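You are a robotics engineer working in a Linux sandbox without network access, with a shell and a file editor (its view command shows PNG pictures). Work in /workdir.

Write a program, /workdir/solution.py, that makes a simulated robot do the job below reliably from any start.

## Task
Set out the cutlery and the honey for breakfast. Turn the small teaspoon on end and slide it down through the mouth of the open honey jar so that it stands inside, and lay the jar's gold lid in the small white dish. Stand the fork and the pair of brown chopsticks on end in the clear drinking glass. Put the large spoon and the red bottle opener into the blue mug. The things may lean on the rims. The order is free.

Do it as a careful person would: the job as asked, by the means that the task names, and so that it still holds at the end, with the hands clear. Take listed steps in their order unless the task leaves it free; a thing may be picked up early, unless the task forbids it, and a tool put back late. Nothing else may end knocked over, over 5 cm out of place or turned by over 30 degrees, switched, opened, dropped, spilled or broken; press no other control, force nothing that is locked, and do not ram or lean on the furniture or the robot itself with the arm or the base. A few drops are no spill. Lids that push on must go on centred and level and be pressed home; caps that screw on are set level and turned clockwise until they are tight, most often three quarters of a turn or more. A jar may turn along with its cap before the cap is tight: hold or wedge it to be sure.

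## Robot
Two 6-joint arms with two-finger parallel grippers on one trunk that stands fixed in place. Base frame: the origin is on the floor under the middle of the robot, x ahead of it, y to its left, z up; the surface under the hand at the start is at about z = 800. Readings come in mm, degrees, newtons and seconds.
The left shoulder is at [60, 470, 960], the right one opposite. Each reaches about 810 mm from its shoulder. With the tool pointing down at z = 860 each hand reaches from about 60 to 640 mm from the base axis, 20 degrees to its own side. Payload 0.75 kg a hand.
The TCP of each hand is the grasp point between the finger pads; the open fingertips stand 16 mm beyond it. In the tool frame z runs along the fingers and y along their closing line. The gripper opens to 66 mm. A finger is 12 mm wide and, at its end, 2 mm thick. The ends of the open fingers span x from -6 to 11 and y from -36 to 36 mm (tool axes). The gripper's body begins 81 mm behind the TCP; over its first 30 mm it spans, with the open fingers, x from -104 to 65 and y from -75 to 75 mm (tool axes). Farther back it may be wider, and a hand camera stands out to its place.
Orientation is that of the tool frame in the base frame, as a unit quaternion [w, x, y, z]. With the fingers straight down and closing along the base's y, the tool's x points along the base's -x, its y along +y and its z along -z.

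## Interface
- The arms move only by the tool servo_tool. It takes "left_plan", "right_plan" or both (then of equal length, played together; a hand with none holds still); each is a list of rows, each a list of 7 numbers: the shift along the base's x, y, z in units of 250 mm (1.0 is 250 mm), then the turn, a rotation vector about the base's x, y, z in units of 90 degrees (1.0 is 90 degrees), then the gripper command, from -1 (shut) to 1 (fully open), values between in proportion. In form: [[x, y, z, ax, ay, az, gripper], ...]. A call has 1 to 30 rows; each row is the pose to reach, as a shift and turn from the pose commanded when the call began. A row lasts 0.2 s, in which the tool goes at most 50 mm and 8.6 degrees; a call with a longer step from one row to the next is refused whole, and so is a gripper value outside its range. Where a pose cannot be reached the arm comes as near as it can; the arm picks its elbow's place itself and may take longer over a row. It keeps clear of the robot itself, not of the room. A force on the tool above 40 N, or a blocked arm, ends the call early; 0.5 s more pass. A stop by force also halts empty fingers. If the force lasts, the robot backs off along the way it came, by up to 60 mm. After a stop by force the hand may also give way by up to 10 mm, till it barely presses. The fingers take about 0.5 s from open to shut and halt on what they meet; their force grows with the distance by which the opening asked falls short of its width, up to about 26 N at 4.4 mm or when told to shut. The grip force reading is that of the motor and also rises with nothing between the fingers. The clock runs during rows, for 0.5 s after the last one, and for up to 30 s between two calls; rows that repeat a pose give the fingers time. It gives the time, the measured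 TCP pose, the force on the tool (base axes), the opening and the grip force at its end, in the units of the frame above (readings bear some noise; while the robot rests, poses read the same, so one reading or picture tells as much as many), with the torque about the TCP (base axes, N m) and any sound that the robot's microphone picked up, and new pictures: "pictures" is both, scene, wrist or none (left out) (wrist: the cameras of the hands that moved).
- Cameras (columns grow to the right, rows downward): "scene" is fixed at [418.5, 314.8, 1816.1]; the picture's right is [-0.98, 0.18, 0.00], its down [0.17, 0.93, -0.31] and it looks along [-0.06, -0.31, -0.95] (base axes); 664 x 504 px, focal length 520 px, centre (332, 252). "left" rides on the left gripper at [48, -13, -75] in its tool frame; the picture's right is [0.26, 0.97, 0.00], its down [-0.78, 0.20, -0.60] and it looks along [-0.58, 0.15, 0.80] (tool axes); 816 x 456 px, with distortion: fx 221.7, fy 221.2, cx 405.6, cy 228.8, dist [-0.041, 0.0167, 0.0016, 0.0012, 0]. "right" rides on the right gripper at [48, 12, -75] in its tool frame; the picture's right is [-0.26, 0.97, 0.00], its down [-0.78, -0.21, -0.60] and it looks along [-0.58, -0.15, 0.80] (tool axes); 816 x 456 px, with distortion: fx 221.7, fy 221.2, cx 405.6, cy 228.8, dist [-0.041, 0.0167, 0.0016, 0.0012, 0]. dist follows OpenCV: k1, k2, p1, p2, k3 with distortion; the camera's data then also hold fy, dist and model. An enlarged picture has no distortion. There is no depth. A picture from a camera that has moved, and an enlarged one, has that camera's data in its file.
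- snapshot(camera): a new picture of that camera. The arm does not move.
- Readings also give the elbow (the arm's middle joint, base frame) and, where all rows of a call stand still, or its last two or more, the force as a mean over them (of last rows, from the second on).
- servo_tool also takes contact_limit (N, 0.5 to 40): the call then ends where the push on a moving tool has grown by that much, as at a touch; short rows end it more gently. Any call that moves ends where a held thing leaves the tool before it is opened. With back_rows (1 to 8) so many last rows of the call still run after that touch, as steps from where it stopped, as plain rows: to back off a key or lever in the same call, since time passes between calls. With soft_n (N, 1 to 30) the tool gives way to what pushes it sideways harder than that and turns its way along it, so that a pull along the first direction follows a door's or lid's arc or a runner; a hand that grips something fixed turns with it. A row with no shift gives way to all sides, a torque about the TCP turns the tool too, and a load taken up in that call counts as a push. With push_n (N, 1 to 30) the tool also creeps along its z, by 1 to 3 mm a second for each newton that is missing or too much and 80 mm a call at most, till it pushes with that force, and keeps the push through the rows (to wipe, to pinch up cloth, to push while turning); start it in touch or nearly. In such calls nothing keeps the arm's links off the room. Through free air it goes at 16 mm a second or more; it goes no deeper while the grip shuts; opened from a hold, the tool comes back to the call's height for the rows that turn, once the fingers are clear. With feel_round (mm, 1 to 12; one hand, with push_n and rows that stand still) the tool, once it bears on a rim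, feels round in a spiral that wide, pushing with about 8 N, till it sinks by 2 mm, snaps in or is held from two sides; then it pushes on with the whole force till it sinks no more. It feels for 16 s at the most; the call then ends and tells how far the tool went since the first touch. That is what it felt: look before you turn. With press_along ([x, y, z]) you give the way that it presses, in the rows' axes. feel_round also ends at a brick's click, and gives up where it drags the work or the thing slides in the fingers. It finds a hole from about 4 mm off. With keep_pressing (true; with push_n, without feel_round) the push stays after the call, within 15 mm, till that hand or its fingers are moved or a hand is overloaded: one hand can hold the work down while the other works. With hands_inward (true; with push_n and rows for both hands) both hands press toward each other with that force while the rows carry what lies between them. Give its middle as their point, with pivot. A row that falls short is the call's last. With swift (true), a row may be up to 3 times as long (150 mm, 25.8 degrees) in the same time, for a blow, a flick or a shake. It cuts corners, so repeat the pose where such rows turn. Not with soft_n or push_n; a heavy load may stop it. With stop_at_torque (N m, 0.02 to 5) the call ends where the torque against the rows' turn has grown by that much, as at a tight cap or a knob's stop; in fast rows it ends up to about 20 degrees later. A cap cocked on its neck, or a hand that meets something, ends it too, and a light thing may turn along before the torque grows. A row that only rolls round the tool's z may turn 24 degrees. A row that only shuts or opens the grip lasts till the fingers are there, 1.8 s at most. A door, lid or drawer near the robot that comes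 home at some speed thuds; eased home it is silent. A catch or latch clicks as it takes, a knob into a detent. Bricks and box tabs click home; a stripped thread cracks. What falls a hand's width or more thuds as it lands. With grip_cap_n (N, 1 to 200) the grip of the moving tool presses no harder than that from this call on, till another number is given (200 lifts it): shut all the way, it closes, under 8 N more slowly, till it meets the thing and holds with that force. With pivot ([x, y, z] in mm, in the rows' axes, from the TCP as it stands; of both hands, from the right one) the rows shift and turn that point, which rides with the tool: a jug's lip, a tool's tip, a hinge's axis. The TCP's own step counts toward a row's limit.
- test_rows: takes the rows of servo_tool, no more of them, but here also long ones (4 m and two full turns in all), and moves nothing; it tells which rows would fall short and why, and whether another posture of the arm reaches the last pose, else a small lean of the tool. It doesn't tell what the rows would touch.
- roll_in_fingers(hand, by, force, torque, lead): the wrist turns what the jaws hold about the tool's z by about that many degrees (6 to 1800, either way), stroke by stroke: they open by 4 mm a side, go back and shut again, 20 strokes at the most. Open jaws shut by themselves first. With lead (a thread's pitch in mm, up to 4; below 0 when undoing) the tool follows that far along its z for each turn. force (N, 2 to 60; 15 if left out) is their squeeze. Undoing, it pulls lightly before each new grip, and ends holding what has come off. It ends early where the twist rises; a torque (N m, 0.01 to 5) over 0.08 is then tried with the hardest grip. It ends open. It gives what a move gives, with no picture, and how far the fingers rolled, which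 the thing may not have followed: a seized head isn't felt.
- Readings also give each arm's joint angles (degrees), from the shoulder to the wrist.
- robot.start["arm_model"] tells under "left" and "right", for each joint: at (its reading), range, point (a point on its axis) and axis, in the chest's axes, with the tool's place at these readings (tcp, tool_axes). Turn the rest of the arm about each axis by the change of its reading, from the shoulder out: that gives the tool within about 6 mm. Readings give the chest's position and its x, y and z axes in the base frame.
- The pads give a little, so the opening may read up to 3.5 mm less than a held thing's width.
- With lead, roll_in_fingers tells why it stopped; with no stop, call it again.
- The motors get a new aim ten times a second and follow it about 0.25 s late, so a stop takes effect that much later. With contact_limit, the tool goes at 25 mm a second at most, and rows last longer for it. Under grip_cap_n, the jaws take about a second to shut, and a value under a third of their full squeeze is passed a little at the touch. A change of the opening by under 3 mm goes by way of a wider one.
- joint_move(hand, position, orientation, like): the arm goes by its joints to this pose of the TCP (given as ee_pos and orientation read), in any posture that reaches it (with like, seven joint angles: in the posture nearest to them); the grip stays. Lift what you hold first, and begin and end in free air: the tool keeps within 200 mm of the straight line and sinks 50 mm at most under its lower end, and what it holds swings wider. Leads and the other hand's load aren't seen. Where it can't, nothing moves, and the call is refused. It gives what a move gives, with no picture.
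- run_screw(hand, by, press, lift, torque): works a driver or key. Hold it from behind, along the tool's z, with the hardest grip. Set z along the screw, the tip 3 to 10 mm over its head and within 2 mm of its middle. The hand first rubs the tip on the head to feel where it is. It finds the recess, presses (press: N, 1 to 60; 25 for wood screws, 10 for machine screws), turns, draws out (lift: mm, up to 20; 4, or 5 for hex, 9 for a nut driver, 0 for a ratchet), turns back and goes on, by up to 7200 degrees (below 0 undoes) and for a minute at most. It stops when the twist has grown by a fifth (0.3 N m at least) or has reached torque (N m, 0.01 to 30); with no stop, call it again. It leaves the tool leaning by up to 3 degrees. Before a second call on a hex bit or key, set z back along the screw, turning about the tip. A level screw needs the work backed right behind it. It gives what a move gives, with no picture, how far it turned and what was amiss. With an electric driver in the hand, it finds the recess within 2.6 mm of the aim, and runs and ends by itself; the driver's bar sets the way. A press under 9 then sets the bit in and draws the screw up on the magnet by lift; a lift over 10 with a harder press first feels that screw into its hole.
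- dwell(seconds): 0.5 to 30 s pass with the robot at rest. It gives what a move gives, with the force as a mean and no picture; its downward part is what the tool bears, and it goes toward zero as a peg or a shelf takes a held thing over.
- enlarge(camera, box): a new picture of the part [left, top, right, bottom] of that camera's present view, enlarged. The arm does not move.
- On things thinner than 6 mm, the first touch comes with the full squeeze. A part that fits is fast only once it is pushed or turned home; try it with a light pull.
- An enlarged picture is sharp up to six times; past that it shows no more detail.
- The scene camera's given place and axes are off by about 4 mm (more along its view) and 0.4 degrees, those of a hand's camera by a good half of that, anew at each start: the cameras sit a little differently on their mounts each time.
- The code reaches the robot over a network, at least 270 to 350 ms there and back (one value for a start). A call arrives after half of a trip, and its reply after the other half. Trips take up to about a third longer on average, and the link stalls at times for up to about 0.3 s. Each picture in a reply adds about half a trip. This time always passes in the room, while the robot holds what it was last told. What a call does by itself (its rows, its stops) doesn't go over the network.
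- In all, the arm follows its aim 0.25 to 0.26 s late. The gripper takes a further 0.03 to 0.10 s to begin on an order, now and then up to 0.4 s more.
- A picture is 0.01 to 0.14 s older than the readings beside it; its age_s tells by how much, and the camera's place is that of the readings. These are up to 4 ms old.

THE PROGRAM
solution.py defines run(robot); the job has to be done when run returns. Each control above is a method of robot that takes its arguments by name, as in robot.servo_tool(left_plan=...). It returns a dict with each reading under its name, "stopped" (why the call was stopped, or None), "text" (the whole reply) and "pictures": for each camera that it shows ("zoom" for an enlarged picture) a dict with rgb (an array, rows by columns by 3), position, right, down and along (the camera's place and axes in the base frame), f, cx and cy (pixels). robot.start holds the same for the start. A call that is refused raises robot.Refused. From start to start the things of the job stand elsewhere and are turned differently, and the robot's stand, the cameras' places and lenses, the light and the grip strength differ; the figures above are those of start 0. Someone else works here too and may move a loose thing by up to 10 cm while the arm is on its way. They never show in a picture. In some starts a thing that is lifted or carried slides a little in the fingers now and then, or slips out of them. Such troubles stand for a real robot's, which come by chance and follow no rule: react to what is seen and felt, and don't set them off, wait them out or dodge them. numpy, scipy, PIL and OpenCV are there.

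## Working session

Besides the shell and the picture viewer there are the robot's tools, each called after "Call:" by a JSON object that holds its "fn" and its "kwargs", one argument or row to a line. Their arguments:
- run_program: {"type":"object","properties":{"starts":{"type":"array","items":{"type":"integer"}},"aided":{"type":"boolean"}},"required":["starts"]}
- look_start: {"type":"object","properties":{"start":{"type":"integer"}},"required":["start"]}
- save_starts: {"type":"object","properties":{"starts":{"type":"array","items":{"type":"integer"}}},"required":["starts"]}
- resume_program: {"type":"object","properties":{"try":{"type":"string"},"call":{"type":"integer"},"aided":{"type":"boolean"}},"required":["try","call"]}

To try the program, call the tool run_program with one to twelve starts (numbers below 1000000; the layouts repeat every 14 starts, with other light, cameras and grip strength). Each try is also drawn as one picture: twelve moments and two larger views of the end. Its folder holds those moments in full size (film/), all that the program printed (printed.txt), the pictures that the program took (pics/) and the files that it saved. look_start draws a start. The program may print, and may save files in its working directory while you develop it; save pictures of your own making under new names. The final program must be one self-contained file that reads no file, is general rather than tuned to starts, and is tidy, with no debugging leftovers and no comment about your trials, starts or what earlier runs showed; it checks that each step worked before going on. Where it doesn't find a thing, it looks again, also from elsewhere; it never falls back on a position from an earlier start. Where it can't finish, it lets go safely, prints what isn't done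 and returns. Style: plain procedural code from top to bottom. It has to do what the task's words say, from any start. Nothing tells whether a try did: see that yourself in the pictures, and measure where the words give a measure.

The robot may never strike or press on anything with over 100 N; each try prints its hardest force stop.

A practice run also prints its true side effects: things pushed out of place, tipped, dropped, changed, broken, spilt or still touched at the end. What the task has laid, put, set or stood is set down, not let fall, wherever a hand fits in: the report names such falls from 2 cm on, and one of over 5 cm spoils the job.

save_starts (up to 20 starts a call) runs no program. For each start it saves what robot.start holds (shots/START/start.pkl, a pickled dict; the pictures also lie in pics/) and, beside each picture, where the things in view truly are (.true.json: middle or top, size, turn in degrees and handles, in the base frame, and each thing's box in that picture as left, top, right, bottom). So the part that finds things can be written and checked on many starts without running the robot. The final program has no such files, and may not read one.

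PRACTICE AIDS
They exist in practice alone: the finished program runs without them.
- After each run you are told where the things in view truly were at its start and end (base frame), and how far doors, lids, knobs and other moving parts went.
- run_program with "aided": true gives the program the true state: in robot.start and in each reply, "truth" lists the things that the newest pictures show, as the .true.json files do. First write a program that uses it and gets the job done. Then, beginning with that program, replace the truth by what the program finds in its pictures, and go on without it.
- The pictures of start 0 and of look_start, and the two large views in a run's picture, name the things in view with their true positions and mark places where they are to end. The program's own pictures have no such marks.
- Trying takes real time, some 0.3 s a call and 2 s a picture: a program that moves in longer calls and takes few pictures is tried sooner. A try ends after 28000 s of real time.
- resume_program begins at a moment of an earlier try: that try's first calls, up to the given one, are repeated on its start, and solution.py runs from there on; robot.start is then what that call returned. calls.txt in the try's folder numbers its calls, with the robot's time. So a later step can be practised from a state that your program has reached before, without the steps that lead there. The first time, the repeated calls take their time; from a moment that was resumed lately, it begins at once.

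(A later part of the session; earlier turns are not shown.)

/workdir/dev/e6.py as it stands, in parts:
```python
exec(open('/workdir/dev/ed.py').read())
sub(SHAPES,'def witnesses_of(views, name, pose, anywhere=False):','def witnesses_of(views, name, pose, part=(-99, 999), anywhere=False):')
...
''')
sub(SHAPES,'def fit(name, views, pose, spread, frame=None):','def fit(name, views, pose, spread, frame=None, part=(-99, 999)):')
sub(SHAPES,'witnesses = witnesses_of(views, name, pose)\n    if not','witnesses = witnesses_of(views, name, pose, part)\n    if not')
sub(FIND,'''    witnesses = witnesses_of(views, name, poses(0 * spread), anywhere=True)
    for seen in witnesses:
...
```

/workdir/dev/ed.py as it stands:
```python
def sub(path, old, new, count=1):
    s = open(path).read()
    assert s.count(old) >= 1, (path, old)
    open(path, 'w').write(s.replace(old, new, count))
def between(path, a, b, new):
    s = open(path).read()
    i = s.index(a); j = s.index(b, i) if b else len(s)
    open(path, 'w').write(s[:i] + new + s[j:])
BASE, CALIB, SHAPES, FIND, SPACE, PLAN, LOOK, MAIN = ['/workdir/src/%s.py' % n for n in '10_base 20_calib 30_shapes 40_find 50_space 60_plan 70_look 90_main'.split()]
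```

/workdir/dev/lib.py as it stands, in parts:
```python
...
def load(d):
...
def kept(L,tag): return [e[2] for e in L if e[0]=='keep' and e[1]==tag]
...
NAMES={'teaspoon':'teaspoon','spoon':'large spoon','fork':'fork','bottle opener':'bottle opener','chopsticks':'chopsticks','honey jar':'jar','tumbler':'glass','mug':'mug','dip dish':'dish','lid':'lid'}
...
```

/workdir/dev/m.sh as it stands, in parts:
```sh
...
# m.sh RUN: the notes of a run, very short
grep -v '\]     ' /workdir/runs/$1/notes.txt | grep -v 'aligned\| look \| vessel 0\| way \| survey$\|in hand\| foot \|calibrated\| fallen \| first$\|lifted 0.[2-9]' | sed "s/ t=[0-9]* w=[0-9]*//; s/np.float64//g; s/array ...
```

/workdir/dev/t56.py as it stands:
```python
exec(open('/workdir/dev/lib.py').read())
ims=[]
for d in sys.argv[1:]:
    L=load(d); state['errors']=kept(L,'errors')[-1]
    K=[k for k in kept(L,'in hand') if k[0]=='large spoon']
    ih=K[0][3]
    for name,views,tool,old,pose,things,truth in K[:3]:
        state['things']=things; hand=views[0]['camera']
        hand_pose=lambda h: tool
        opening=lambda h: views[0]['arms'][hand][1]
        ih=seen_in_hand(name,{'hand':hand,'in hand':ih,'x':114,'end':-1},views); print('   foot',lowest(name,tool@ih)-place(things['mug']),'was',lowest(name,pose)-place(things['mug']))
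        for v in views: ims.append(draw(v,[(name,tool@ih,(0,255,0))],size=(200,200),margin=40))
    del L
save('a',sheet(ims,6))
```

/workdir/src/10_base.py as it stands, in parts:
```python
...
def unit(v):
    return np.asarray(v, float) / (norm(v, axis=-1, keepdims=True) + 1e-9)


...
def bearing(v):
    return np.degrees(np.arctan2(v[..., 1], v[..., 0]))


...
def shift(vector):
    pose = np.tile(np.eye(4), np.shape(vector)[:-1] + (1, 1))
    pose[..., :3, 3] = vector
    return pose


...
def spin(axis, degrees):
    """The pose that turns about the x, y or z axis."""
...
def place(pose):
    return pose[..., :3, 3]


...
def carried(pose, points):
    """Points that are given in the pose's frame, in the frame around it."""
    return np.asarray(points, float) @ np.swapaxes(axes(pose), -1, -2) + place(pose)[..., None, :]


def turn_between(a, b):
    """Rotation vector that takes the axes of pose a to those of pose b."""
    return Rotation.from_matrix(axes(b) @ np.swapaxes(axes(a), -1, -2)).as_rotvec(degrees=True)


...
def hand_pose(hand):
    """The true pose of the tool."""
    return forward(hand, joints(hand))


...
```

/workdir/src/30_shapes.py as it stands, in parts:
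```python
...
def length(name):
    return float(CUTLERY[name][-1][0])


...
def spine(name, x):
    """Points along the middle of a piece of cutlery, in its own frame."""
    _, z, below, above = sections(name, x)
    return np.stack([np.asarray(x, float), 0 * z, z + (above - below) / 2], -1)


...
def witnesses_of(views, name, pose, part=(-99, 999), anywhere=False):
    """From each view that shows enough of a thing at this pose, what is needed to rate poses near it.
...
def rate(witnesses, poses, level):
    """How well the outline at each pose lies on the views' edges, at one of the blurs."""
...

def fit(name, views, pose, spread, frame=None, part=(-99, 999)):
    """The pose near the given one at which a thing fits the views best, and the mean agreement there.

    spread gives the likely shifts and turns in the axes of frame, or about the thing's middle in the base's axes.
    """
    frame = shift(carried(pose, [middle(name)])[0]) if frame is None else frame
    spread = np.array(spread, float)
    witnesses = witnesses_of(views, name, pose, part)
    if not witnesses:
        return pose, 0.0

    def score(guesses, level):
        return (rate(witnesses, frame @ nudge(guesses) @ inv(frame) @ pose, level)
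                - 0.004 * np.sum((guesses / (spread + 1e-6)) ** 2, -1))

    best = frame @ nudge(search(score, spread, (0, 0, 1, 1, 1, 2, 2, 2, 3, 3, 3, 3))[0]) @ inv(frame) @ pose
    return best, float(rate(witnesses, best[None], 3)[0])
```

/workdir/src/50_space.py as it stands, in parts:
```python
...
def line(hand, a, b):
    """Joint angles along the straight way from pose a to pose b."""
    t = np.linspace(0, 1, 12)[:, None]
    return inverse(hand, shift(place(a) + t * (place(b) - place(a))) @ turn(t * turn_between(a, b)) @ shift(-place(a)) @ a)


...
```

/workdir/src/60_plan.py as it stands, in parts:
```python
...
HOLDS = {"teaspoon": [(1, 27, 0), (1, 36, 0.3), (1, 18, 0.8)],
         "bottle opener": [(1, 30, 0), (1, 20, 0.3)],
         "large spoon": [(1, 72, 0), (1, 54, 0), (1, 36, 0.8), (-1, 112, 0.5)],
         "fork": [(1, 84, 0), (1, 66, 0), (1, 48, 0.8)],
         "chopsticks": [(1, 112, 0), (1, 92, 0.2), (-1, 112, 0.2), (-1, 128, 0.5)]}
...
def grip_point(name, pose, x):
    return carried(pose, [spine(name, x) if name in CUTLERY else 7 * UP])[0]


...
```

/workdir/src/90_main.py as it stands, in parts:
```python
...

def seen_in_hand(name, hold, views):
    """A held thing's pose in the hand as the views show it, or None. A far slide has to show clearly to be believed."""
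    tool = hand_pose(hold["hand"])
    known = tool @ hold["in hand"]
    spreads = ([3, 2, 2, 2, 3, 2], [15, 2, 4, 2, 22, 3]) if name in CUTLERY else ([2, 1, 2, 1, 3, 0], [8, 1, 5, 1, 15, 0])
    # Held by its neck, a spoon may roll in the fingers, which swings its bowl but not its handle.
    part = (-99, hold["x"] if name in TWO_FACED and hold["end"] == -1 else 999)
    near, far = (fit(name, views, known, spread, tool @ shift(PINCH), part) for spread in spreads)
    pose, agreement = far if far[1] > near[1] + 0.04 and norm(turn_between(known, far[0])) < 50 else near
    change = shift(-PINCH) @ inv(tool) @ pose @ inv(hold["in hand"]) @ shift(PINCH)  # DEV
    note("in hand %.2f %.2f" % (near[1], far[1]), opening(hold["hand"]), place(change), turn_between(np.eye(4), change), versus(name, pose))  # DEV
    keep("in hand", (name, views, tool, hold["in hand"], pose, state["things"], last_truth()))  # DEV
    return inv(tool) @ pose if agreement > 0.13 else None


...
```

```bash
cd /workdir && grep -H "large spoon {" runs/0{07,08,09,10,11}_*/notes.txt | sed "s/runs\///; s/notes.txt//; s/np.float64//g; s/[{}'(),:]//g" | cut -c1-130; cat dev/t49.py; cat dev/lib.py
```

```text
008_start2/[185 t=423]  large spoon end -1 x 114 tilt -3 roll 0 bank 0 hand right cost 5.7
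008_start2/[368 t=867]  large spoon end -1 x 114 tilt 6 roll 0 bank 0 hand right cost 4.6
008_start3/[166 t=414]  large spoon end -1 x 114 tilt 14 roll 0 bank 0 hand right cost 3.6
008_start3/[298 t=729]  large spoon end -1 x 114 tilt 14 roll 0 bank 0 hand right cost 4.0
009_start14/[168 t=366 w=806]  large spoon end -1 x 114 tilt 22 roll 180 bank 0 hand right cost 3.6
009_start15/[250 t=533 w=1197]  large spoon end -1 x 114 tilt 22 roll 180 bank 0 hand right cost 3.8
009_start17/[186 t=440 w=905]  large spoon end -1 x 114 tilt 14 roll 180 bank 0 hand right cost 4.0
009_start24/[166 t=388 w=778]  large spoon end -1 x 114 tilt 14 roll 180 bank 0 hand right cost 4.4
009_start24/[184 t=440 w=856]  large spoon end -1 x 114 tilt 14 roll 180 bank 0 hand right cost 4.4
010_start16/[165 t=376 w=700]  large spoon end -1 x 114 tilt -3 roll 0 bank 0 hand right cost 5.2
010_start16/[196 t=459 w=828]  large spoon end -1 x 114 tilt -3 roll 0 bank 0 hand right cost 5.1
010_start18/[221 t=553 w=1028]  large spoon end 1 x 72 tilt 14 roll 0 bank 0 hand right cost 4.5
010_start19/[168 t=380 w=736]  large spoon end -1 x 114 tilt -3 roll 180 bank 0 hand right cost 5.3
010_start20/[165 t=373 w=700]  large spoon end -1 x 114 tilt 22 roll 180 bank 10 hand right cost 5.1
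010_start21/[148 t=319 w=645]  large spoon end -1 x 114 tilt 14 roll 0 bank 0 hand right cost 3.4
010_start22/[149 t=335 w=643]  large spoon end -1 x 114 tilt 30 roll 180 bank 0 hand right cost 4.2
010_start23/[154 t=369 w=722]  large spoon end -1 x 114 tilt 14 roll 180 bank 0 hand right cost 4.0
010_start31/[166 t=371 w=701]  large spoon end -1 x 114 tilt 14 roll 0 bank 0 hand right cost 4.0
011_start0/[317 t=768 w=1151]  large spoon end -1 x 114 tilt 22 roll 180 bank 0 hand right cost 3.1
011_start0/[348 t=854 w=1257]  large spoon end -1 x 114 tilt 22 roll 180 bank 0 hand right cost 4.8
011_start0/[376 t=935 w=1380]  large spoon end -1 x 114 tilt -3 roll 180 bank 0 hand right cost 7.8
011_start12/[284 t=665 w=1028]  large spoon end -1 x 114 tilt 6 roll 180 bank 0 hand right cost 4.9
011_start5/[204 t=473 w=728]  large spoon end -1 x 114 tilt -3 roll 180 bank 0 hand right cost 4.5
011_start9/[259 t=657 w=973]  large spoon end -1 x 114 tilt 14 roll 180 bank 0 hand right cost 3.6
011_start9/[289 t=740 w=1114]  large spoon end -1 x 114 tilt 14 roll 180 bank 0 hand right cost 3.4
__name__='x'
exec(open('/workdir/dev/t48.py').read())
def lean(name,end,az):
    v=GOALS[name]; c=place(state['things'][v]); inner,_,h=WALLS[v]
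    foot,shaft=spine(name,np.array([length(name),length(name)-95] if end==1 else [0,95]))
    ax=spin("y", np.degrees(np.arctan2(*(shaft - foot)[[2, 0]]))) @ shift(-foot)
    low=np.array([-(inner-(8 if name!='chopsticks' else 6)),0,FLOOR[v]]); way=np.array([inner-(10 if name=='bottle opener' else 3),0,h])-low
    return shift(c)@spin('z',az)@shift(low)@spin('y',angle_between(way,UP)-90)@ax
rng=np.random.default_rng(0)
for order in eval(sys.argv[1]):
    print(order); out=[]
    for k in range(14):
        T=layout(k); state['things']=dict(T); state['done']=[]
        for n in GOALS:
            if n in order: break
            state['things'].pop(n,0)
        if any(n not in T for n in order+[GOALS[order[0]]]): continue
        row=[k]
        for n in order:
            p=best_plan(n,T[n])
            if not p: row.append('NONE'); state['things'][n]=lean(n,1,0)
            else:
                h=p['hold']; row.append('%4.1f %s e%d x%d az%4d room%3d'%(p['cost'],h['hand'][0],h['end'],h['x'],bearing(p['way']['down'][:3,2]),p['way']['room']))
                state['things'][n]=lean(n,h['end'],bearing(p['way']['down'][:3,2])+rng.normal()*40)
            state['done'].append(n)
        print(*row,sep=' | ')
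import sys,pickle,time,glob
for f in sorted(glob.glob('/workdir/src/*.py')): exec(compile(open(f).read(),f,'exec'))
np.set_printoptions(precision=1,suppress=True,linewidth=200)
def note(*a,**k): print(*a)
def versus(*a): return ''
def last_truth(): return []
def keep(*a): pass
def load(d):
    f=open(f'/workdir/runs/{d}/log.pkl','rb'); out=[]; ims={}
    def un(o):
        if isinstance(o,dict): return {k:un(v) for k,v in o.items()}
        if isinstance(o,(list,tuple)): return type(o)(un(v) for v in o)
        return ims[int(o[7:])] if isinstance(o,str) and o.startswith('@image ') else o
    while True:
        try: e=pickle.load(f)
        except Exception: return out
        if isinstance(e,list): return e
        if e[0]=='image': ims[e[1]]=e[2]
        else: out.append(un(e))
def kept(L,tag): return [e[2] for e in L if e[0]=='keep' and e[1]==tag]
def save(name,im): cv2.imwrite(f'/workdir/pics/{name}.png',np.clip(im,0,255).astype(np.uint8)[...,::-1] if im.ndim==3 else np.clip(im,0,255).astype(np.uint8))
def sheet(ims,cols):
    h=max(i.shape[0] for i in ims); w=max(i.shape[1] for i in ims)
    out=np.zeros((h*((len(ims)+cols-1)//cols),w*cols,3),np.float32)
    for k,i in enumerate(ims):
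        if i.ndim==2: i=i[...,None]
        out[k//cols*h:k//cols*h+i.shape[0],k%cols*w:k%cols*w+i.shape[1]]=i
    return out
def bright(im,g=0.7): return np.ascontiguousarray(255*(np.clip(im,0,255)/255.)**g,dtype=np.float32)
def views_in(L):
    """all pictures of a log as (call index, view); sets state['reply'] along the way"""
    out=[]; n=0; state['reply']=L[0][2]
    for e in L[1:]:
        if e[0]=='keep': continue
        n+=1
        if isinstance(e[2],str): continue
        if e[0] in('snapshot','enlarge'):
            cam=e[1]['camera']; out.append((n,view_of(list(e[2]['pictures'].values())[0],cam)))
        elif 'left_ee_pos' in e[2]: state['reply']=e[2]
    return out
def zero(): state['errors']={k:np.zeros(6) for k in EXPECTED_ERRORS}
NAMES={'teaspoon':'teaspoon','spoon':'large spoon','fork':'fork','bottle opener':'bottle opener','chopsticks':'chopsticks','honey jar':'jar','tumbler':'glass','mug':'mug','dip dish':'dish','lid':'lid'}
def true_poses(truth):
    out={}
    for t in truth:
        n=NAMES.get(t['name'])
        if n in CUTLERY and 'centre' in t: out[n]=shift(np.r_[t['centre'][:2],TABLE])@spin('z',t['yaw'])@shift([-length(n)/2,0,0])
        elif n and 'top' in t: out[n]=shift(np.r_[t['top'][:2],TABLE])@spin('z',t['yaw'])
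        elif n=='mug' and 'centre' in t: out[n]=shift(np.r_[t['centre'][:2],TABLE])@spin('z',t['yaw'])@shift([-18.5,0,0])
        elif n and n!='mug' and 'centre' in t: out[n]=shift(np.r_[t['centre'][:2],TABLE])
    return out
def draw(view,items,crop=True,size=None,g=0.7,diff=False,margin=25):
    im=bright(view['rgb'],g) if not diff else np.ascontiguousarray(np.clip(128+1.5*(view['rgb'].astype(np.float32)-view['before']),0,255))
    U=[]
    for name,pose,col in items:
        st=outline(name,place(inv(pose)@camera_pose(view))); U.append((project(view,carried(pose,st.mean(1))),col))
    A=np.vstack([u for u,c in U]); lo=np.zeros(2,int); h,w=im.shape[:2]
    if crop:
        lo=np.clip(A.min(0)-margin,0,[w-8,h-8]).astype(int); hi=np.clip(A.max(0)+margin,lo+8,[w,h]).astype(int); im=im[lo[1]:hi[1],lo[0]:hi[0]]
    k=1 if size is None else min(size[0]/im.shape[1],size[1]/im.shape[0])
    im=cv2.resize(im,None,fx=k,fy=k,interpolation=cv2.INTER_LINEAR if k>1 else cv2.INTER_AREA)
    for u,col in U:
        for p in (u-lo+0.5)*k-0.5: cv2.circle(im,(int(round(p[0])),int(round(p[1]))),1,col,-1)
    return im
def label(im,t): cv2.putText(im,t,(3,13),0,0.45,(255,255,0),1); return im
def moves(L):
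    """when things' true places changed"""
    last={}; n=0; out=[]
    for e in L:
        if e[0]=='keep' or isinstance(e[2],str): continue
        n+=1; r=e[2]
        if 'left_ee_pos' in r: R=r
        for t in r.get('truth') or []:
            if t['name'] in NAMES and 'centre' in t:
                c=np.array(t['centre']); k=t['name']
                if k in last and norm(c-last[k][0])>8 and abs(c[2]-last[k][0][2])<4:
                    out.append((k,'call',last[k][2],n-1,'by',c-last[k][0],t['yaw']-last[k][1],'hand dist',[round(norm(np.array(R[h+'_ee_pos'])-last[k][0])) for h in HANDS],'before',last[k][3]))
                last[k]=(c,t['yaw'],n-1,[round(norm(np.array(R[h+'_ee_pos'])-c)) for h in HANDS])
    return out
def slides(L,step=2.5):
    """true centre of held things in the tool's frame, where it changed"""
    errs=kept(L,'errors')[-1]; n=0; last={}; out=[]
    for e in L[1:]:
        if e[0]=='keep': continue
        n+=1
        if isinstance(e[2],str): continue
        r=e[2]
        if 'left_ee_pos' in r: state['reply']=R=r
        state['errors']=errs
        for h in HANDS:
            if not (1<R[h+'_opening']<60 and R[h+'_finger_force']>20): last.pop(h,0); continue
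            for t in r.get('truth') or []:
                if NAMES.get(t['name']) in GOALS and 'centre' in t and t['foot_top_z'][0]>803:
                    c=carried(inv(hand_pose(h)),[t['centre']])[0]
                    if norm(c)<75 and abs(c[1])<16:
                        if h not in last or last[h][0]!=t['name'] or norm(c-last[h][1])>step: out.append((n,t['name'],c,t['tilt'],R[h+'_opening'],h not in last)); last[h]=(t['name'],c)
    return out
def parked(L):
    state['reply']=dict([e[2] for e in L if e[0]=='servo_tool'][0])
    for h in HANDS:
        P=parking(h); x,y,z,w=Rotation.from_matrix(axes(P)).as_quat(); state['reply'][h+'_ee_pos']=place(P); state['reply'][h+'_orientation']=[w,x,y,z]
def brief(h): return h and {k:(round(float(v),1) if not isinstance(v,str) else v) for k,v in h.items() if k not in('tool','lifted','in hand')}grep: runs/007_*/notes.txt: No such file or directory
```

```bash
cd /workdir && cat > dev/t57.py <<'E'
exec(open('/workdir/dev/lib.py').read())
for d in sys.argv[1:]:
    try: L=load(d)
    except Exception as e: print(d,e); continue
    n=0; T={}; last=None; out=[]
    for e in L:
        if e[0]=='keep' or isinstance(e[2],str): continue
        n+=1
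        for t in e[2].get('truth') or []:
            if t['name']=='mug' and 'top' in t: T['mug']=t
            if t['name']=='spoon' and 'centre' in t and 'mug' in T:
                c=np.array(t['centre'])-np.r_[T['mug']['top'][:2],800]
                if (last is None or norm(c-last)>6) and norm(c[:2])<160 and c[2]<130: out.append('%d:r%.0f z%.0f t%.0f f%.0f'%(n-1,norm(c[:2]),c[2],t['tilt'],t['foot_top_z'][0]-800))
                last=c
    print(d,*out[-4:],sep=' | '); del L
E
OMP_NUM_THREADS=1 python3 dev/t57.py 009_start14 009_start15 009_start17 009_start24 010_start16 010_start18 010_start19 010_start20 010_start21 010_start22 010_start23 010_start31 011_start0 011_start5 011_start9 011_start12
```

```text
009_start14 | 192:r30 z128 t77 f34 | 193:r30 z120 t77 f26 | 194:r32 z110 t77 f16 | 198:r29 z81 t47 f4
009_start15 | 276:r26 z117 t75 f23 | 277:r27 z109 t75 f15 | 281:r29 z80 t46 f4
009_start17 [Errno 2] No such file or directory: '/workdir/runs/009_start17/log.pkl'
009_start24 | 206:r22 z108 t87 f13 | 210:r10 z99 t72 f6 | 211:r30 z82 t48 f4 | 351:r30 z81 t47 f5
010_start16 | 189:r129 z12 t17 f-7 | 208:r132 z41 t8 f28 | 223:r22 z116 t75 f22 | 225:r31 z82 t48 f5
010_start18 | 248:r10 z129 t83 f34 | 249:r11 z116 t82 f20 | 250:r10 z107 t82 f12 | 251:r27 z83 t55 f0
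010_start19 | 194:r23 z125 t77 f30 | 195:r25 z111 t77 f16 | 196:r24 z102 t77 f7 | 197:r30 z81 t47 f6
010_start20 | 177:r133 z42 t1 f33 | 192:r24 z117 t77 f23 | 193:r24 z109 t77 f15 | 194:r30 z82 t48 f5
010_start21 | 173:r23 z129 t77 f34 | 174:r23 z116 t77 f21 | 175:r22 z105 t77 f11 | 176:r35 z87 t47 f11
010_start22 | 176:r33 z118 t76 f24 | 177:r33 z107 t75 f13 | 178:r28 z80 t46 f5
010_start23 | 181:r22 z115 t75 f20 | 182:r23 z108 t75 f14 | 183:r31 z82 t49 f3
010_start31 | 180:r115 z123 t34 f62 | 195:r26 z118 t78 f23 | 196:r23 z110 t77 f15 | 197:r30 z81 t48 f3
011_start0 | 402:r15 z122 t86 f27 | 403:r15 z107 t87 f12 | 404:r29 z82 t48 f4 | 405:r80 z9 t4 f-1
011_start5 | 234:r32 z128 t67 f38 | 235:r30 z118 t67 f28 | 236:r30 z106 t66 f16 | 237:r29 z83 t51 f2
011_start9 | 313:r16 z129 t76 f34 | 314:r15 z115 t76 f20 | 315:r19 z104 t76 f9 | 316:r17 z95 t64 f6
011_start12 | 331:r23 z128 t95 f31 | 332:r26 z115 t95 f18 | 333:r24 z108 t95 f11 | 334:r29 z80 t46 f5
```

```bash
cd /workdir && cat dev/t48.py; sed -i 's/(-1, 112, 0.5)\]/(-1, 112, 0.5)]/' src/60_plan.py; cat > dev/t58.py <<'E'
src=open('/workdir/dev/t49.py').read()
a,b=src.split('rng=np.random.default_rng(0)\n')
exec(a)
HOLDS['large spoon']=[(1, 72, 0), (1, 54, 0), (1, 36, 0.8)]
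rng=np.random.default_rng(0)
exec(b)
E
OMP_NUM_THREADS=1 python3 dev/t58.py "[['bottle opener','large spoon'],['large spoon','bottle opener']]"
```

```text
exec(open('/workdir/dev/lib.py').read())
import json
L=load('010_start23'); zero(); parked(L); del L
def layout(k):
    tr=[]
    for c in ('scene','left','right'): tr+=json.load(open(f'/workdir/shots/{k}/pics/000_{c}.true.json'))['things']
    T=true_poses(tr)
    for n in FLOOR:
        if n in T: T[n][2,3]=TABLE
    return T
if __name__=='__main__':
  rng=np.random.default_rng(1); name=sys.argv[1]; res=[]
  for k in range(14):
    T=layout(k)
    if any(n not in T for n in FLOOR): print(k,'lacks',[n for n in FLOOR if n not in T]); continue
    state['things']={n:T[n] for n in FLOOR}; state['done']=[]; c=0
    while c<12:
        fd=name in TWO_FACED and rng.random()<0.3
        p=shift(place(T[GOALS[name]])*[1,1,0]+np.r_[rng.normal(size=2)*55-[35,0],0])@spin('z',rng.uniform(0,360))@lying(name,fd)
        if from_things(balls_at(p,thing_balls(name)),[name])<0: continue
        c+=1; state['things'][name]=p; g=grasps(name,p,True); res.append((k,len(g),g[0]['cost'] if g else 99,*carried(p,[middle(name)])[0,:2],bearing(p[:3,0])))
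  res=np.array(res); print('none',np.mean(res[:,1]==0).round(2),'cost>8',np.mean(res[:,2]>8).round(2),len(res)); print(res[res[:,1]==0][:,[0,3,4,5]].round().astype(int).tolist())
['bottle opener', 'large spoon']
0 |  0.5 r e1 x30 az   0 room 19 |  9.2 r e1 x54 az  74 room 19
1 |  0.6 r e1 x30 az -12 room 19 | 10.6 r e1 x54 az  87 room 16
2 |  0.6 r e1 x30 az -12 room 19 |  9.7 r e1 x54 az  74 room 19
3 |  1.2 r e1 x30 az   0 room 21 | 16.6 r e1 x72 az   0 room  4
4 |  0.5 r e1 x30 az -12 room 19 | 11.4 r e1 x54 az  62 room 21
5 |  0.5 r e1 x30 az   0 room 19 | 11.4 r e1 x54 az  50 room 16
6 |  0.7 r e1 x30 az  62 room 19 | 12.5 r e1 x36 az  37 room  7
7 |  0.7 r e1 x30 az  62 room 19 | 11.6 r e1 x72 az -37 room  9
8 |  0.6 r e1 x30 az  49 room 19 |  8.5 r e1 x54 az 100 room 16
9 |  1.0 r e1 x30 az -12 room 19 |  8.4 r e1 x54 az  75 room 16
10 |  0.5 r e1 x30 az -12 room 19 | 11.9 r e1 x36 az  87 room 34
11 |  0.6 r e1 x30 az  50 room 19 |  9.2 r e1 x54 az -50 room 17
12 |  0.7 r e1 x30 az -12 room 19 | 10.1 r e1 x36 az -50 room 20
13 |  0.5 r e1 x30 az -12 room 19 | 10.2 r e1 x54 az  62 room 20
['large spoon', 'bottle opener']
0 |  0.3 r e1 x72 az   0 room 26 | 12.3 r e1 x20 az  12 room 16
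1 |  0.2 r e1 x72 az  62 room 25 | 12.3 r e1 x20 az -12 room 16
2 |  0.4 r e1 x72 az  62 room 26 | 13.0 r e1 x20 az  87 room 17
3 |  1.2 r e1 x72 az  62 room 24 | 13.6 r e1 x20 az  12 room  4
4 |  0.3 r e1 x72 az -12 room 26 | 12.0 r e1 x20 az -12 room 17
5 |  0.3 r e1 x72 az -12 room 26 | 12.1 r e1 x20 az -12 room 16
6 |  0.4 r e1 x72 az -25 room 22 | 12.4 r e1 x30 az -50 room 13
7 |  0.3 r e1 x72 az -12 room 25 | 12.1 r e1 x20 az   0 room 16
8 |  0.3 r e1 x72 az  50 room 25 | 12.3 r e1 x20 az  87 room 17
9 |  0.2 r e1 x72 az  62 room 25 | 14.9 r e1 x20 az  49 room  5
10 |  1.5 r e1 x72 az  62 room 25 | 12.8 r e1 x20 az  75 room  5
11 |  0.3 r e1 x72 az  50 room 25 | 12.2 r e1 x20 az  87 room 17
12 |  0.5 r e1 x72 az  49 room 25 | 12.4 r e1 x20 az  74 room 17
13 |  0.3 r e1 x72 az  62 room 26 | 12.1 r e1 x20 az -12 room 17
```

```bash
cd /workdir && python3 - <<'E'
exec(open('/workdir/dev/ed.py').read())
sub(MAIN,'''    pose, agreement = far if far[1] > near[1] + 0.04 and norm(turn_between(known, far[0])) < 50 else near
''','''    slid = (far[1] > near[1] + 0.04 and norm(turn_between(known, far[0])) < 50
            and rate(witnesses_of(views, name, known), np.array([near[0], far[0]]), 3).argmax() == 1)
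    pose, agreement = far if slid else near
''')
E
OMP_NUM_THREADS=1 python3 dev/t56.py 011_start5 011_start12 011_start9 010_start16 010_start21 2>&1 | cut -c1-150
```

```text
in hand 0.43 0.46 4.0 [-4.6 -4.5 -1.2] [-2.8 11.  -6.6] 
   foot [-23.9 -20.  131.6] was [-24.2   3.5 127.8]
in hand 0.42 0.42 4.0 [-2.7  0.2  0.4] [1.3 4.7 0.5] 
   foot [ -4.5 -37.4 132.3] was [ -4.5 -20.5 120.4]
in hand 0.31 0.46 4.0 [ 4.5 -0.6  5.6] [-0.9 21.   5.7] 
   foot [-31.2 -21.2  98. ] was [ -6.5 -17.4  74.2]
in hand 0.22 0.22 4.8 [ 2.3 -1.5  1.2] [-0.9  0.9  1.2] 
   foot [ 17.8   2.4 119.3] was [ 36.4 -13.  122.1]
in hand 0.20 0.24 4.8 [-0.3  0.5  1.8] [-0.6  0.9 -1.3] 
   foot [  2.8  16.9 124. ] was [ 17.    3.4 122.5]
in hand 0.10 0.16 4.8 [ 7.4 -0.8 -0.4] [ 0.  25.9 -2.7] 
   foot [-19.8 -30.4  86.7] was [  5.6 -34.5  91.1]
in hand 0.38 0.39 4.8 [-0.9 -0.2  1.5] [-0.   0.4 -1.3] 
   foot [-17.2 -13.8 122.2] was [-15.8 -14.3 122.4]
in hand 0.30 0.30 4.7 [1.2 0.1 1. ] [-1.6 -3.1 -1.3] 
   foot [-13.4 -10.7  72. ] was [-16.5  -9.1  73.8]
in hand 0.15 0.25 3.7 [-11.1  -0.6   0.4] [  1.6 -23.9   2.2] 
   foot [-47.4   3.7 126.6] was [-42.1  -1.1 132.2]
in hand 0.25 0.40 2.5 [ 3.5  1.6 -1.9] [ 1.3 25.  -1.2] 
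   foot [ -7.2 -23.1 112.3] was [ -5.8 -22.5 119.1]
in hand 0.23 0.25 2.5 [1.4 0.4 0.4] [ 0.6  0.  -2.6] 
   foot [-12.6 -23.9  71.6] was [-12.  -18.5  76. ]
in hand 0.29 0.29 3.3 [-4.8  0.2 -0.3] [-1.2  1.4 -0.4] 
   foot [ 18.4  -9.6 116.3] was [ 18.2 -11.6 121. ]
in hand 0.25 0.31 3.3 [-0.7  0.2  2.5] [-0.6 -2.3  0.4] 
   foot [15.8 -9.6 68.3] was [16.  -6.8 74.1]
```

```bash
cd /workdir && cat > dev/t59.py <<'E'
exec(open('/workdir/dev/lib.py').read())
out=[]
for d in sys.argv[1:]:
    L=load(d); err=kept(L,'errors')[-1]; state['errors']=err
    for k in kept(L,'in hand'):
        if k[0]=='large spoon':
            name,views,tool,old,pose,things,truth=k
            t=[t for t in truth if t['name']=='spoon' and 'centre' in t][0]
            print(d,{a:b for a,b in t.items() if a not in('name','box')},pose[:3,0]*100,carried(pose,[[95,0,9]])[0])
            out.append((d,err,k))
    del L
pickle.dump(out,open('/workdir/dev/data/spoon_in_hand.pk','wb'))
E
OMP_NUM_THREADS=1 python3 dev/t59.py 011_start5 011_start12 011_start9 011_start0 010_start16 010_start21 010_start19 010_start20 010_start22 010_start23 010_start31 2>&1 | cut -c1-260; ls -la dev/data | head -30; df -h /workdir | tail -1
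```

```text
011_start5 {'centre': [535.0, -191.0, 1018.0], 'size': [189.0, 39.0, 18.0], 'yaw': -37.0, 'tilt': 60, 'foot_top_z': [932.0, 1105.0], 'handles': [[525.0, -184.0, 995.0]]} [ 38.6 -30.5  87.1] [ 539.6 -191.1 1016. ]
011_start5 {'centre': [548.0, -195.0, 1017.0], 'size': [189.0, 39.0, 18.0], 'yaw': -10.0, 'tilt': 68, 'foot_top_z': [925.0, 1108.0], 'handles': [[539.0, -194.0, 992.0]]} [33.4 -6.  94.1] [ 553.  -195.3 1013.8]
011_start5 {'centre': [547.0, -194.0, 970.0], 'size': [189.0, 39.0, 18.0], 'yaw': -13.0, 'tilt': 67, 'foot_top_z': [879.0, 1060.0], 'handles': [[538.0, -192.0, 945.0]]} [34.6 -8.  93.5] [ 552.1 -194.1  967.2]
011_start12 {'centre': [598.0, -290.0, 1019.0], 'size': [189.0, 39.0, 18.0], 'yaw': 66.0, 'tilt': 77, 'foot_top_z': [925.0, 1114.0], 'handles': [[596.0, -295.0, 994.0]]} [-2.4 31.5 94.9] [ 612.2 -295.3 1015.4]
011_start12 {'centre': [597.0, -290.0, 1022.0], 'size': [189.0, 39.0, 18.0], 'yaw': 11.0, 'tilt': 82, 'foot_top_z': [926.0, 1119.0], 'handles': [[591.0, -291.0, 997.0]]} [16.6 16.2 97.3] [ 609.9 -292.7 1018.1]
011_start12 {'centre': [589.0, -299.0, 978.0], 'size': [189.0, 39.0, 18.0], 'yaw': 37.0, 'tilt': 97, 'foot_top_z': [881.0, 1074.0], 'handles': [[581.0, -304.0, 953.0]]} [25.6 43.9 86.1] [ 607.6 -305.1  978.5]
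011_start12 {'centre': [587.0, -298.0, 1025.0], 'size': [189.0, 39.0, 18.0], 'yaw': 34.0, 'tilt': 97, 'foot_top_z': [929.0, 1121.0], 'handles': [[580.0, -302.0, 1000.0]]} [31.9 42.6 84.7] [ 605.6 -302.  1024.5]
011_start12 {'centre': [589.0, -287.0, 1011.0], 'size': [189.0, 39.0, 18.0], 'yaw': 32.0, 'tilt': 98, 'foot_top_z': [914.0, 1107.0], 'handles': [[584.0, -290.0, 985.0]]} [11.7 30.9 94.4] [ 605.8 -288.4 1008.9]
011_start12 {'centre': [593.0, -287.0, 969.0], 'size': [189.0, 39.0, 18.0], 'yaw': 53.0, 'tilt': 95, 'foot_top_z': [872.0, 1066.0], 'handles': [[589.0, -291.0, 943.0]]} [11.8 33.  93.6] [ 606.2 -285.9  968.6]
011_start9 {'centre': [582.0, -254.0, 1016.0], 'size': [189.0, 39.0, 18.0], 'yaw': -4.0, 'tilt': 77, 'foot_top_z': [922.0, 1111.0], 'handles': [[576.0, -254.0, 991.0]]} [20.9 -0.9 97.8] [ 579.1 -254.8 1018.3]
011_start9 {'centre': [580.0, -252.0, 968.0], 'size': [189.0, 39.0, 18.0], 'yaw': -12.0, 'tilt': 76, 'foot_top_z': [873.0, 1063.0], 'handles': [[574.0, -250.0, 942.0]]} [20.9 -4.2 97.7] [ 578.3 -252.8  969.5]
011_start0 {'centre': [532.0, -177.0, 1019.0], 'size': [189.0, 39.0, 18.0], 'yaw': 175.0, 'tilt': 85, 'foot_top_z': [923.0, 1114.0], 'handles': [[533.0, -177.0, 992.0]]} [-5.7 -0.1 99.8] [ 527.  -182.3 1016.9]
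011_start0 {'centre': [531.0, -175.0, 976.0], 'size': [189.0, 39.0, 18.0], 'yaw': 177.0, 'tilt': 87, 'foot_top_z': [881.0, 1071.0], 'handles': [[532.0, -175.0, 949.0]]} [-3.2 -1.  99.9] [ 526.1 -180.8  976.4]
010_start16 {'centre': [616.0, -211.0, 1017.0], 'size': [189.0, 39.0, 18.0], 'yaw': -24.0, 'tilt': 54, 'foot_top_z': [935.0, 1100.0], 'handles': [[602.0, -205.0, 996.0]]} [ 50.9 -24.3  82.6] [ 610.7 -214.3 1016.8]
010_start16 {'centre': [621.0, -215.0, 1016.0], 'size': [189.0, 39.0, 18.0], 'yaw': -18.0, 'tilt': 77, 'foot_top_z': [921.0, 1110.0], 'handles': [[615.0, -213.0, 990.0]]} [16.9 -5.8 98.4] [ 615.1 -218.3 1015.3]
010_start16 {'centre': [620.0, -216.0, 971.0], 'size': [189.0, 39.0, 18.0], 'yaw': -24.0, 'tilt': 75, 'foot_top_z': [877.0, 1065.0], 'handles': [[614.0, -213.0, 946.0]]} [ 22.3 -10.8  96.9] [ 613.7 -219.1  971.3]
010_start21 {'centre': [604.0, -224.0, 1016.0], 'size': [189.0, 39.0, 18.0], 'yaw': 64.0, 'tilt': 77, 'foot_top_z': [921.0, 1110.0], 'handles': [[601.0, -229.0, 990.0]]} [ 9.3 20.  97.5] [ 605.8 -225.4 1016.7]
010_start21 {'centre': [603.0, -222.0, 968.0], 'size': [189.0, 39.0, 18.0], 'yaw': 62.0, 'tilt': 77, 'foot_top_z': [874.0, 1063.0], 'handles': [[600.0, -227.0, 942.0]]} [10.4 17.7 97.9] [ 604.6 -222.7  970. ]
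010_start19 {'centre': [536.0, -191.0, 1015.0], 'size': [189.0, 39.0, 18.0], 'yaw': -7.0, 'tilt': 78, 'foot_top_z': [920.0, 1111.0], 'handles': [[530.0, -190.0, 990.0]]} [20.6 -8.1 97.5] [ 542.4 -189.  1019.6]
010_start19 {'centre': [537.0, -195.0, 965.0], 'size': [189.0, 39.0, 18.0], 'yaw': 4.0, 'tilt': 77, 'foot_top_z': [870.0, 1059.0], 'handles': [[531.0, -196.0, 939.0]]} [22.9 -7.1 97.1] [ 544.3 -193.3  969.2]
010_start20 {'centre': [518.0, -283.0, 1016.0], 'size': [189.0, 39.0, 18.0], 'yaw': 64.0, 'tilt': 76, 'foot_top_z': [922.0, 1111.0], 'handles': [[515.0, -288.0, 991.0]]} [ 8.9 21.1 97.3] [ 528.7 -274.5 1014.7]
010_start20 {'centre': [518.0, -282.0, 974.0], 'size': [189.0, 39.0, 18.0], 'yaw': 64.0, 'tilt': 77, 'foot_top_z': [880.0, 1069.0], 'handles': [[515.0, -287.0, 949.0]]} [ 7.7 15.7 98.5] [ 529.3 -273.7  973.9]
010_start22 {'centre': [570.0, -314.0, 1015.0], 'size': [189.0, 39.0, 18.0], 'yaw': -35.0, 'tilt': 76, 'foot_top_z': [921.0, 1109.0], 'handles': [[565.0, -311.0, 990.0]]} [ 17.7 -10.8  97.8] [ 568.6 -312.5 1013.5]
010_start22 {'centre': [573.0, -316.0, 971.0], 'size': [189.0, 39.0, 18.0], 'yaw': -38.0, 'tilt': 75, 'foot_top_z': [877.0, 1065.0], 'handles': [[568.0, -312.0, 945.0]]} [ 17.3 -11.6  97.8] [ 571.5 -314.3  971. ]
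010_start23 {'centre': [594.0, -259.0, 1016.0], 'size': [189.0, 39.0, 18.0], 'yaw': -18.0, 'tilt': 77, 'foot_top_z': [921.0, 1111.0], 'handles': [[589.0, -258.0, 990.0]]} [18.7 -1.6 98.2] [ 591.1 -262.1 1014.2]
010_start23 {'centre': [591.0, -261.0, 972.0], 'size': [189.0, 39.0, 18.0], 'yaw': -21.0, 'tilt': 75, 'foot_top_z': [877.0, 1067.0], 'handles': [[584.0, -259.0, 946.0]]} [19.2 -5.4 98. ] [ 588.1 -264.1  969.9]
010_start31 {'centre': [666.0, -120.0, 1019.0], 'size': [189.0, 39.0, 18.0], 'yaw': -1.0, 'tilt': 77, 'foot_top_z': [924.0, 1114.0], 'handles': [[661.0, -120.0, 994.0]]} [21.7  0.7 97.6] [ 663.6 -122.6 1017.8]
010_start31 {'centre': [665.0, -119.0, 974.0], 'size': [189.0, 39.0, 18.0], 'yaw': -3.0, 'tilt': 77, 'foot_top_z': [879.0, 1069.0], 'handles': [[659.0, -118.0, 948.0]]} [22.  -2.1 97.5] [ 662.  -119.4  972.1]
total 469216
drwxr-xr-x 2 agent agent      4096 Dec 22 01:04 .
drwxr-xr-x 4 agent agent      4096 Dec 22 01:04 ..
-rw-r--r-- 1 agent agent  21439651 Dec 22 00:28 008_start2.pkl
-rw-r--r-- 1 agent agent  21439651 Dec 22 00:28 008_start3.pkl
-rw-r--r-- 1 agent agent  21439651 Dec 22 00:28 009_start14.pkl
-rw-r--r-- 1 agent agent  21439651 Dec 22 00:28 009_start15.pkl
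-rw-r--r-- 1 agent agent  21439651 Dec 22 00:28 009_start24.pkl
-rw-r--r-- 1 agent agent  21440741 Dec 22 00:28 010_start16.pkl
-rw-r--r-- 1 agent agent  21440741 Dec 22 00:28 010_start18.pkl
-rw-r--r-- 1 agent agent  21440741 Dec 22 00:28 010_start19.pkl
-rw-r--r-- 1 agent agent  21440741 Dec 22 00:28 010_start20.pkl
-rw-r--r-- 1 agent agent  21440741 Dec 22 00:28 010_start21.pkl
-rw-r--r-- 1 agent agent  21440741 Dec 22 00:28 010_start22.pkl
-rw-r--r-- 1 agent agent  21440741 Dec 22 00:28 010_start23.pkl
-rw-r--r-- 1 agent agent  21440741 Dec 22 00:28 010_start31.pkl
-rw-r--r-- 1 agent agent  21440741 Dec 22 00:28 011_start0.pkl
-rw-r--r-- 1 agent agent  21440741 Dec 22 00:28 011_start12.pkl
-rw-r--r-- 1 agent agent  21440741 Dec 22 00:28 011_start5.pkl
-rw-r--r-- 1 agent agent  21440741 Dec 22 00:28 011_start9.pkl
-rw-r--r-- 1 agent agent 115944544 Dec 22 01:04 spoon_in_hand.pk
/dev/vda        252G  8.1G   74G  10% /
```

```bash
cd /workdir && cat > dev/t60.py <<'E'
exec(open('/workdir/dev/lib.py').read())
C=pickle.load(open('/workdir/dev/data/spoon_in_hand.pk','rb'))
def A(name,views,tool,known,part=(-99,999),rx=(2,2),own=False):
    fr=tool@shift(PINCH)
    if own:
        ax=unit(carried(known,[spine(name,112)])[0]-carried(known,[spine(name,10)])[0]); y=unit(np.cross(np.cross(ax,tool[:3,1]),ax)); fr=shift(carried(known,[spine(name,112)])[0]); fr[:3,:3]=np.c_[ax,y,np.cross(ax,y)]
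    near,far=(fit(name,views,known,s,fr,part) for s in ([3,2,2,rx[0],3,2],[15,2,4,rx[1],22,3]))
    return far[0] if far[1]>near[1]+0.04 and norm(turn_between(known,far[0]))<50 else near[0]
V={'whole':A,'handle':lambda *a:A(*a,part=(-99,114)),'roll12':lambda *a:A(*a,rx=(12,12),own=True),'roll25':lambda *a:A(*a,rx=(25,25),own=True)}
prev=None; ih={}; E={k:[] for k in V}
for d,err,(name,views,tool,old,pose,things,truth) in C:
    state['errors']=err; state['things']=things
    t=[t for t in truth if t['name']=='spoon' and 'centre' in t][0]; m=[t for t in truth if t['name']=='mug' and 'top' in t][0]
    c,h=np.array(t['centre']),np.array(t['handles'][0]); 
    foot=c+unit(h-c)*95; foot=foot[:2]-m['top'][:2]
    if prev is None or not np.allclose(prev,old,atol=1e-3): ih={k:old for k in V}; print(d,'mug err',place(things['mug'])[:2]-m['top'][:2])
    prev=inv(tool)@pose; row=[]
    for k,f in V.items():
        p=f(name,views,tool,tool@ih[k]); ih[k]=inv(tool)@p
        e=carried(p,[[0,0,5]])[0,:2]-place(things['mug'])[:2]-foot; E[k].append(norm(e)); row.append('%s [%3.0f %3.0f]'%(k,*e))
    print('   ',*row)
print({k:(np.median(e).round(1),np.mean(e).round(1),np.max(e).round(1)) for k,e in E.items()})
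E
OMP_NUM_THREADS=1 python3 dev/t60.py 2>&1 | sed 's/np.float64//g' | cut -c1-200
```

```text
011_start5 mug err [ 4.  -0.5]
    whole [  4   1] handle [  2   3] roll12 [  6  -1] roll25 [  6  -1]
    whole [  5   2] handle [  4   2] roll12 [  7   1] roll25 [  7   1]
    whole [  4   1] handle [-31   9] roll12 [  5  -0] roll25 [  5  -0]
011_start12 mug err [10.5 -2.5]
    whole [ 16 -11] handle [ -4   5] roll12 [  1   5] roll25 [  2   5]
    whole [ 11  -9] handle [  1   7] roll12 [  1   6] roll25 [ -3   4]
    whole [ 14 -25] handle [  1 -21] roll12 [ 10  11] roll25 [ -0 -17]
    whole [  6 -25] handle [ -1 -25] roll12 [ -6  -2] roll25 [  7 -20]
    whole [ 16 -17] handle [  8 -13] roll12 [ -2   1] roll25 [  9 -14]
    whole [  8 -10] handle [  2 -12] roll12 [ -3   1] roll25 [ -1 -12]
011_start9 mug err [-3.  -1.8]
    whole [  9   2] handle [  5   3] roll12 [  6   2] roll25 [  6   2]
    whole [  6  -2] handle [ 10  -3] roll12 [  6  -2] roll25 [  9  -5]
011_start0 mug err [-5.6 -3. ]
    whole [ -1  -3] handle [ -2  -2] roll12 [ -1  -4] roll25 [ -1  -4]
    whole [ -4  -2] handle [ -3  -4] roll12 [ -4  -2] roll25 [ -4  -2]
010_start16 mug err [-6.9 -3.4]
    whole [  8   0] handle [  2   5] roll12 [  7   1] roll25 [  7   1]
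010_start16 mug err [-6.9 -3.3]
    whole [ 10  -4] handle [ 10  -7] roll12 [ 10  -4] roll25 [  9  -3]
    whole [  5  -3] handle [  5  -8] roll12 [  5  -3] roll25 [  5  -3]
010_start21 mug err [1.6 0.3]
    whole [  4   1] handle [  4   3] roll12 [  3   2] roll25 [  3   2]
    whole [  3   3] handle [-28 -47] roll12 [  4   2] roll25 [  4   2]
010_start19 mug err [5.7 0.8]
    whole [  7   4] handle [  5   6] roll12 [  9   1] roll25 [  8   1]
    whole [  5  11] handle [  4   6] roll12 [  7   3] roll25 [  6   3]
010_start20 mug err [10.7  7.1]
    whole [  4   4] handle [  4   4] roll12 [  3   7] roll25 [ 10  17]
    whole [  6   8] handle [  6   9] roll12 [  2   6] roll25 [  7  17]
010_start22 mug err [-1.2  0.1]
    whole [  5  -2] handle [  4  -1] roll12 [  5  -2] roll25 [  5  -2]
    whole [  4  -4] handle [  4  -3] roll12 [  2  -2] roll25 [  2  -2]
010_start23 mug err [-4.9 -2.8]
    whole [  6  -1] handle [  4   2] roll12 [  8  -1] roll25 [  5  -2]
    whole [ 11  -1] handle [  4   3] roll12 [ 11  -2] roll25 [ 11  -2]
010_start31 mug err [-2.5 -3.2]
    whole [  7  -1] handle [  9 -10] roll12 [  3  -3] roll25 [  2  -5]
    whole [  5  -2] handle [  8 -11] roll12 [  9  -3] roll25 [  7  -3]
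{'whole': ((7.0), (9.7), (28.5)), 'handle': ((7.4), (11.3), (55.1)), 'roll12': ((6.1), (6.4), (14.5)), 'roll25': ((6.4), (8.6), (21.2))}
```

```bash
cd /workdir && python3 - <<'E'
exec(open('/workdir/dev/ed.py').read())
between(MAIN,'def seen_in_hand','    change = shift(-PINCH)','''def seen_in_hand(name, hold, views):
    """A held thing's pose in the hand as the views show it, or None. A far slide has to show clearly to be believed."""
    tool = hand_pose(hold["hand"])
    known, grip, spreads = tool @ hold["in hand"], shift(PINCH), ([2, 1, 2, 1, 3, 0], [8, 1, 5, 1, 15, 0])
    if name in CUTLERY:
        # A piece slides along its handle, rolls about it, and swings about the fingers' closing line.
        held, beside = (grip_point(name, hold["in hand"], hold["x"] - step) for step in (0, 40))
        grip = shift(held) @ spin("y", -bearing((held - beside)[::2]))
        spreads = [3, 2, 2, 12, 3, 2], [15, 2, 4, 12, 22, 3]
    near, far = (fit(name, views, known, spread, tool @ grip) for spread in spreads)
    pose, agreement = far if far[1] > near[1] + 0.04 and norm(turn_between(known, far[0])) < 50 else near
''')
sub(SHAPES,'def fit(name, views, pose, spread, frame=None, part=(-99, 999)):','def fit(name, views, pose, spread, frame=None):')
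sub(SHAPES,'witnesses = witnesses_of(views, name, pose, part)\n    if not','witnesses = witnesses_of(views, name, pose)\n    if not')
E
cat > dev/t61.py <<'E'
exec(open('/workdir/dev/lib.py').read())
def note(*a,**k): pass
X={'teaspoon':27,'bottle opener':30,'large spoon':112,'fork':75,'chopsticks':112}
S={}
for d in sys.argv[1:]:
    L=load(d); state['errors']=kept(L,'errors')[-1]; prev=None
    for name,views,tool,old,pose,things,truth in kept(L,'in hand'):
        if name=='lid': continue
        state['things']=things; hand=views[0]['camera']; hand_pose=lambda h: tool; opening=lambda h: 0
        if prev is None or not np.allclose(prev,old,atol=1e-3): ih=old
        prev=inv(tool)@pose
        x=np.linspace(0,length(name),200); x=x[norm(carried(ih,spine(name,x))-PINCH,axis=1).argmin()]
        new=seen_in_hand(name,{'hand':hand,'in hand':ih,'x':x},views)
        if new is None: print(d,name,'None'); continue
        ih=new; p=tool@ih
        t=[t for t in truth if NAMES.get(t['name'])==name and 'centre' in t][0]; m=[t for t in truth if NAMES.get(t['name'])==GOALS[name] and ('top' in t or name in('fork','chopsticks','teaspoon'))][0]
        c,h=np.array(t['centre']),np.array(t['handles'][0]); up=p[2,0]>0
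        foot=(c+unit(h-c)*length(name)/2*(1 if (h[2]<c[2]) else -1))[:2]-(m.get('top') or m['centre'])[:2]
        e=[carried(q,[spine(name,0. if up else length(name))])[0,:2]-place(things[GOALS[name]])[:2]-foot for q in (pose,p)]
        S.setdefault(name,[]).append(np.r_[e[0],e[1]])
        if norm(e[0]-e[1])>5: print(d,name,'was',e[0],'now',e[1],'lever %.0f'%norm(h-c))
    del L
for n,s in S.items(): s=np.array(s); print(n,len(s),'mean',s.mean(0),'sd',s.std(0))
E
OMP_NUM_THREADS=1 python3 dev/t61.py 011_start5 011_start12 011_start9 011_start0 010_start16 010_start18 > /tmp/a.txt 2>&1 &
OMP_NUM_THREADS=1 python3 dev/t61.py 010_start21 010_start19 010_start20 010_start22 010_start23 010_start31 > /tmp/b.txt 2>&1; wait; cat /tmp/a.txt /tmp/b.txt | cut -c1-200
```

```text
Traceback (most recent call last):
  File "/workdir/dev/t61.py", line 17, in <module>
    c,h=np.array(t['centre']),np.array(t['handles'][0]); up=p[2,0]>0
                                       ~^^^^^^^^^^^
KeyError: 'handles'
010_start21 teaspoon None
010_start21 bottle opener was [4.7 1. ] now [1.6 5.8] lever 31
010_start21 fork was [2.1 0.8] now [ 0.7 -4.7] lever 28
010_start21 fork was [4.3 2.5] now [ 0.5 -1. ] lever 28
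Traceback (most recent call last):
  File "/workdir/dev/t61.py", line 17, in <module>
    c,h=np.array(t['centre']),np.array(t['handles'][0]); up=p[2,0]>0
                                       ~^^^^^^^^^^^
KeyError: 'handles'
```

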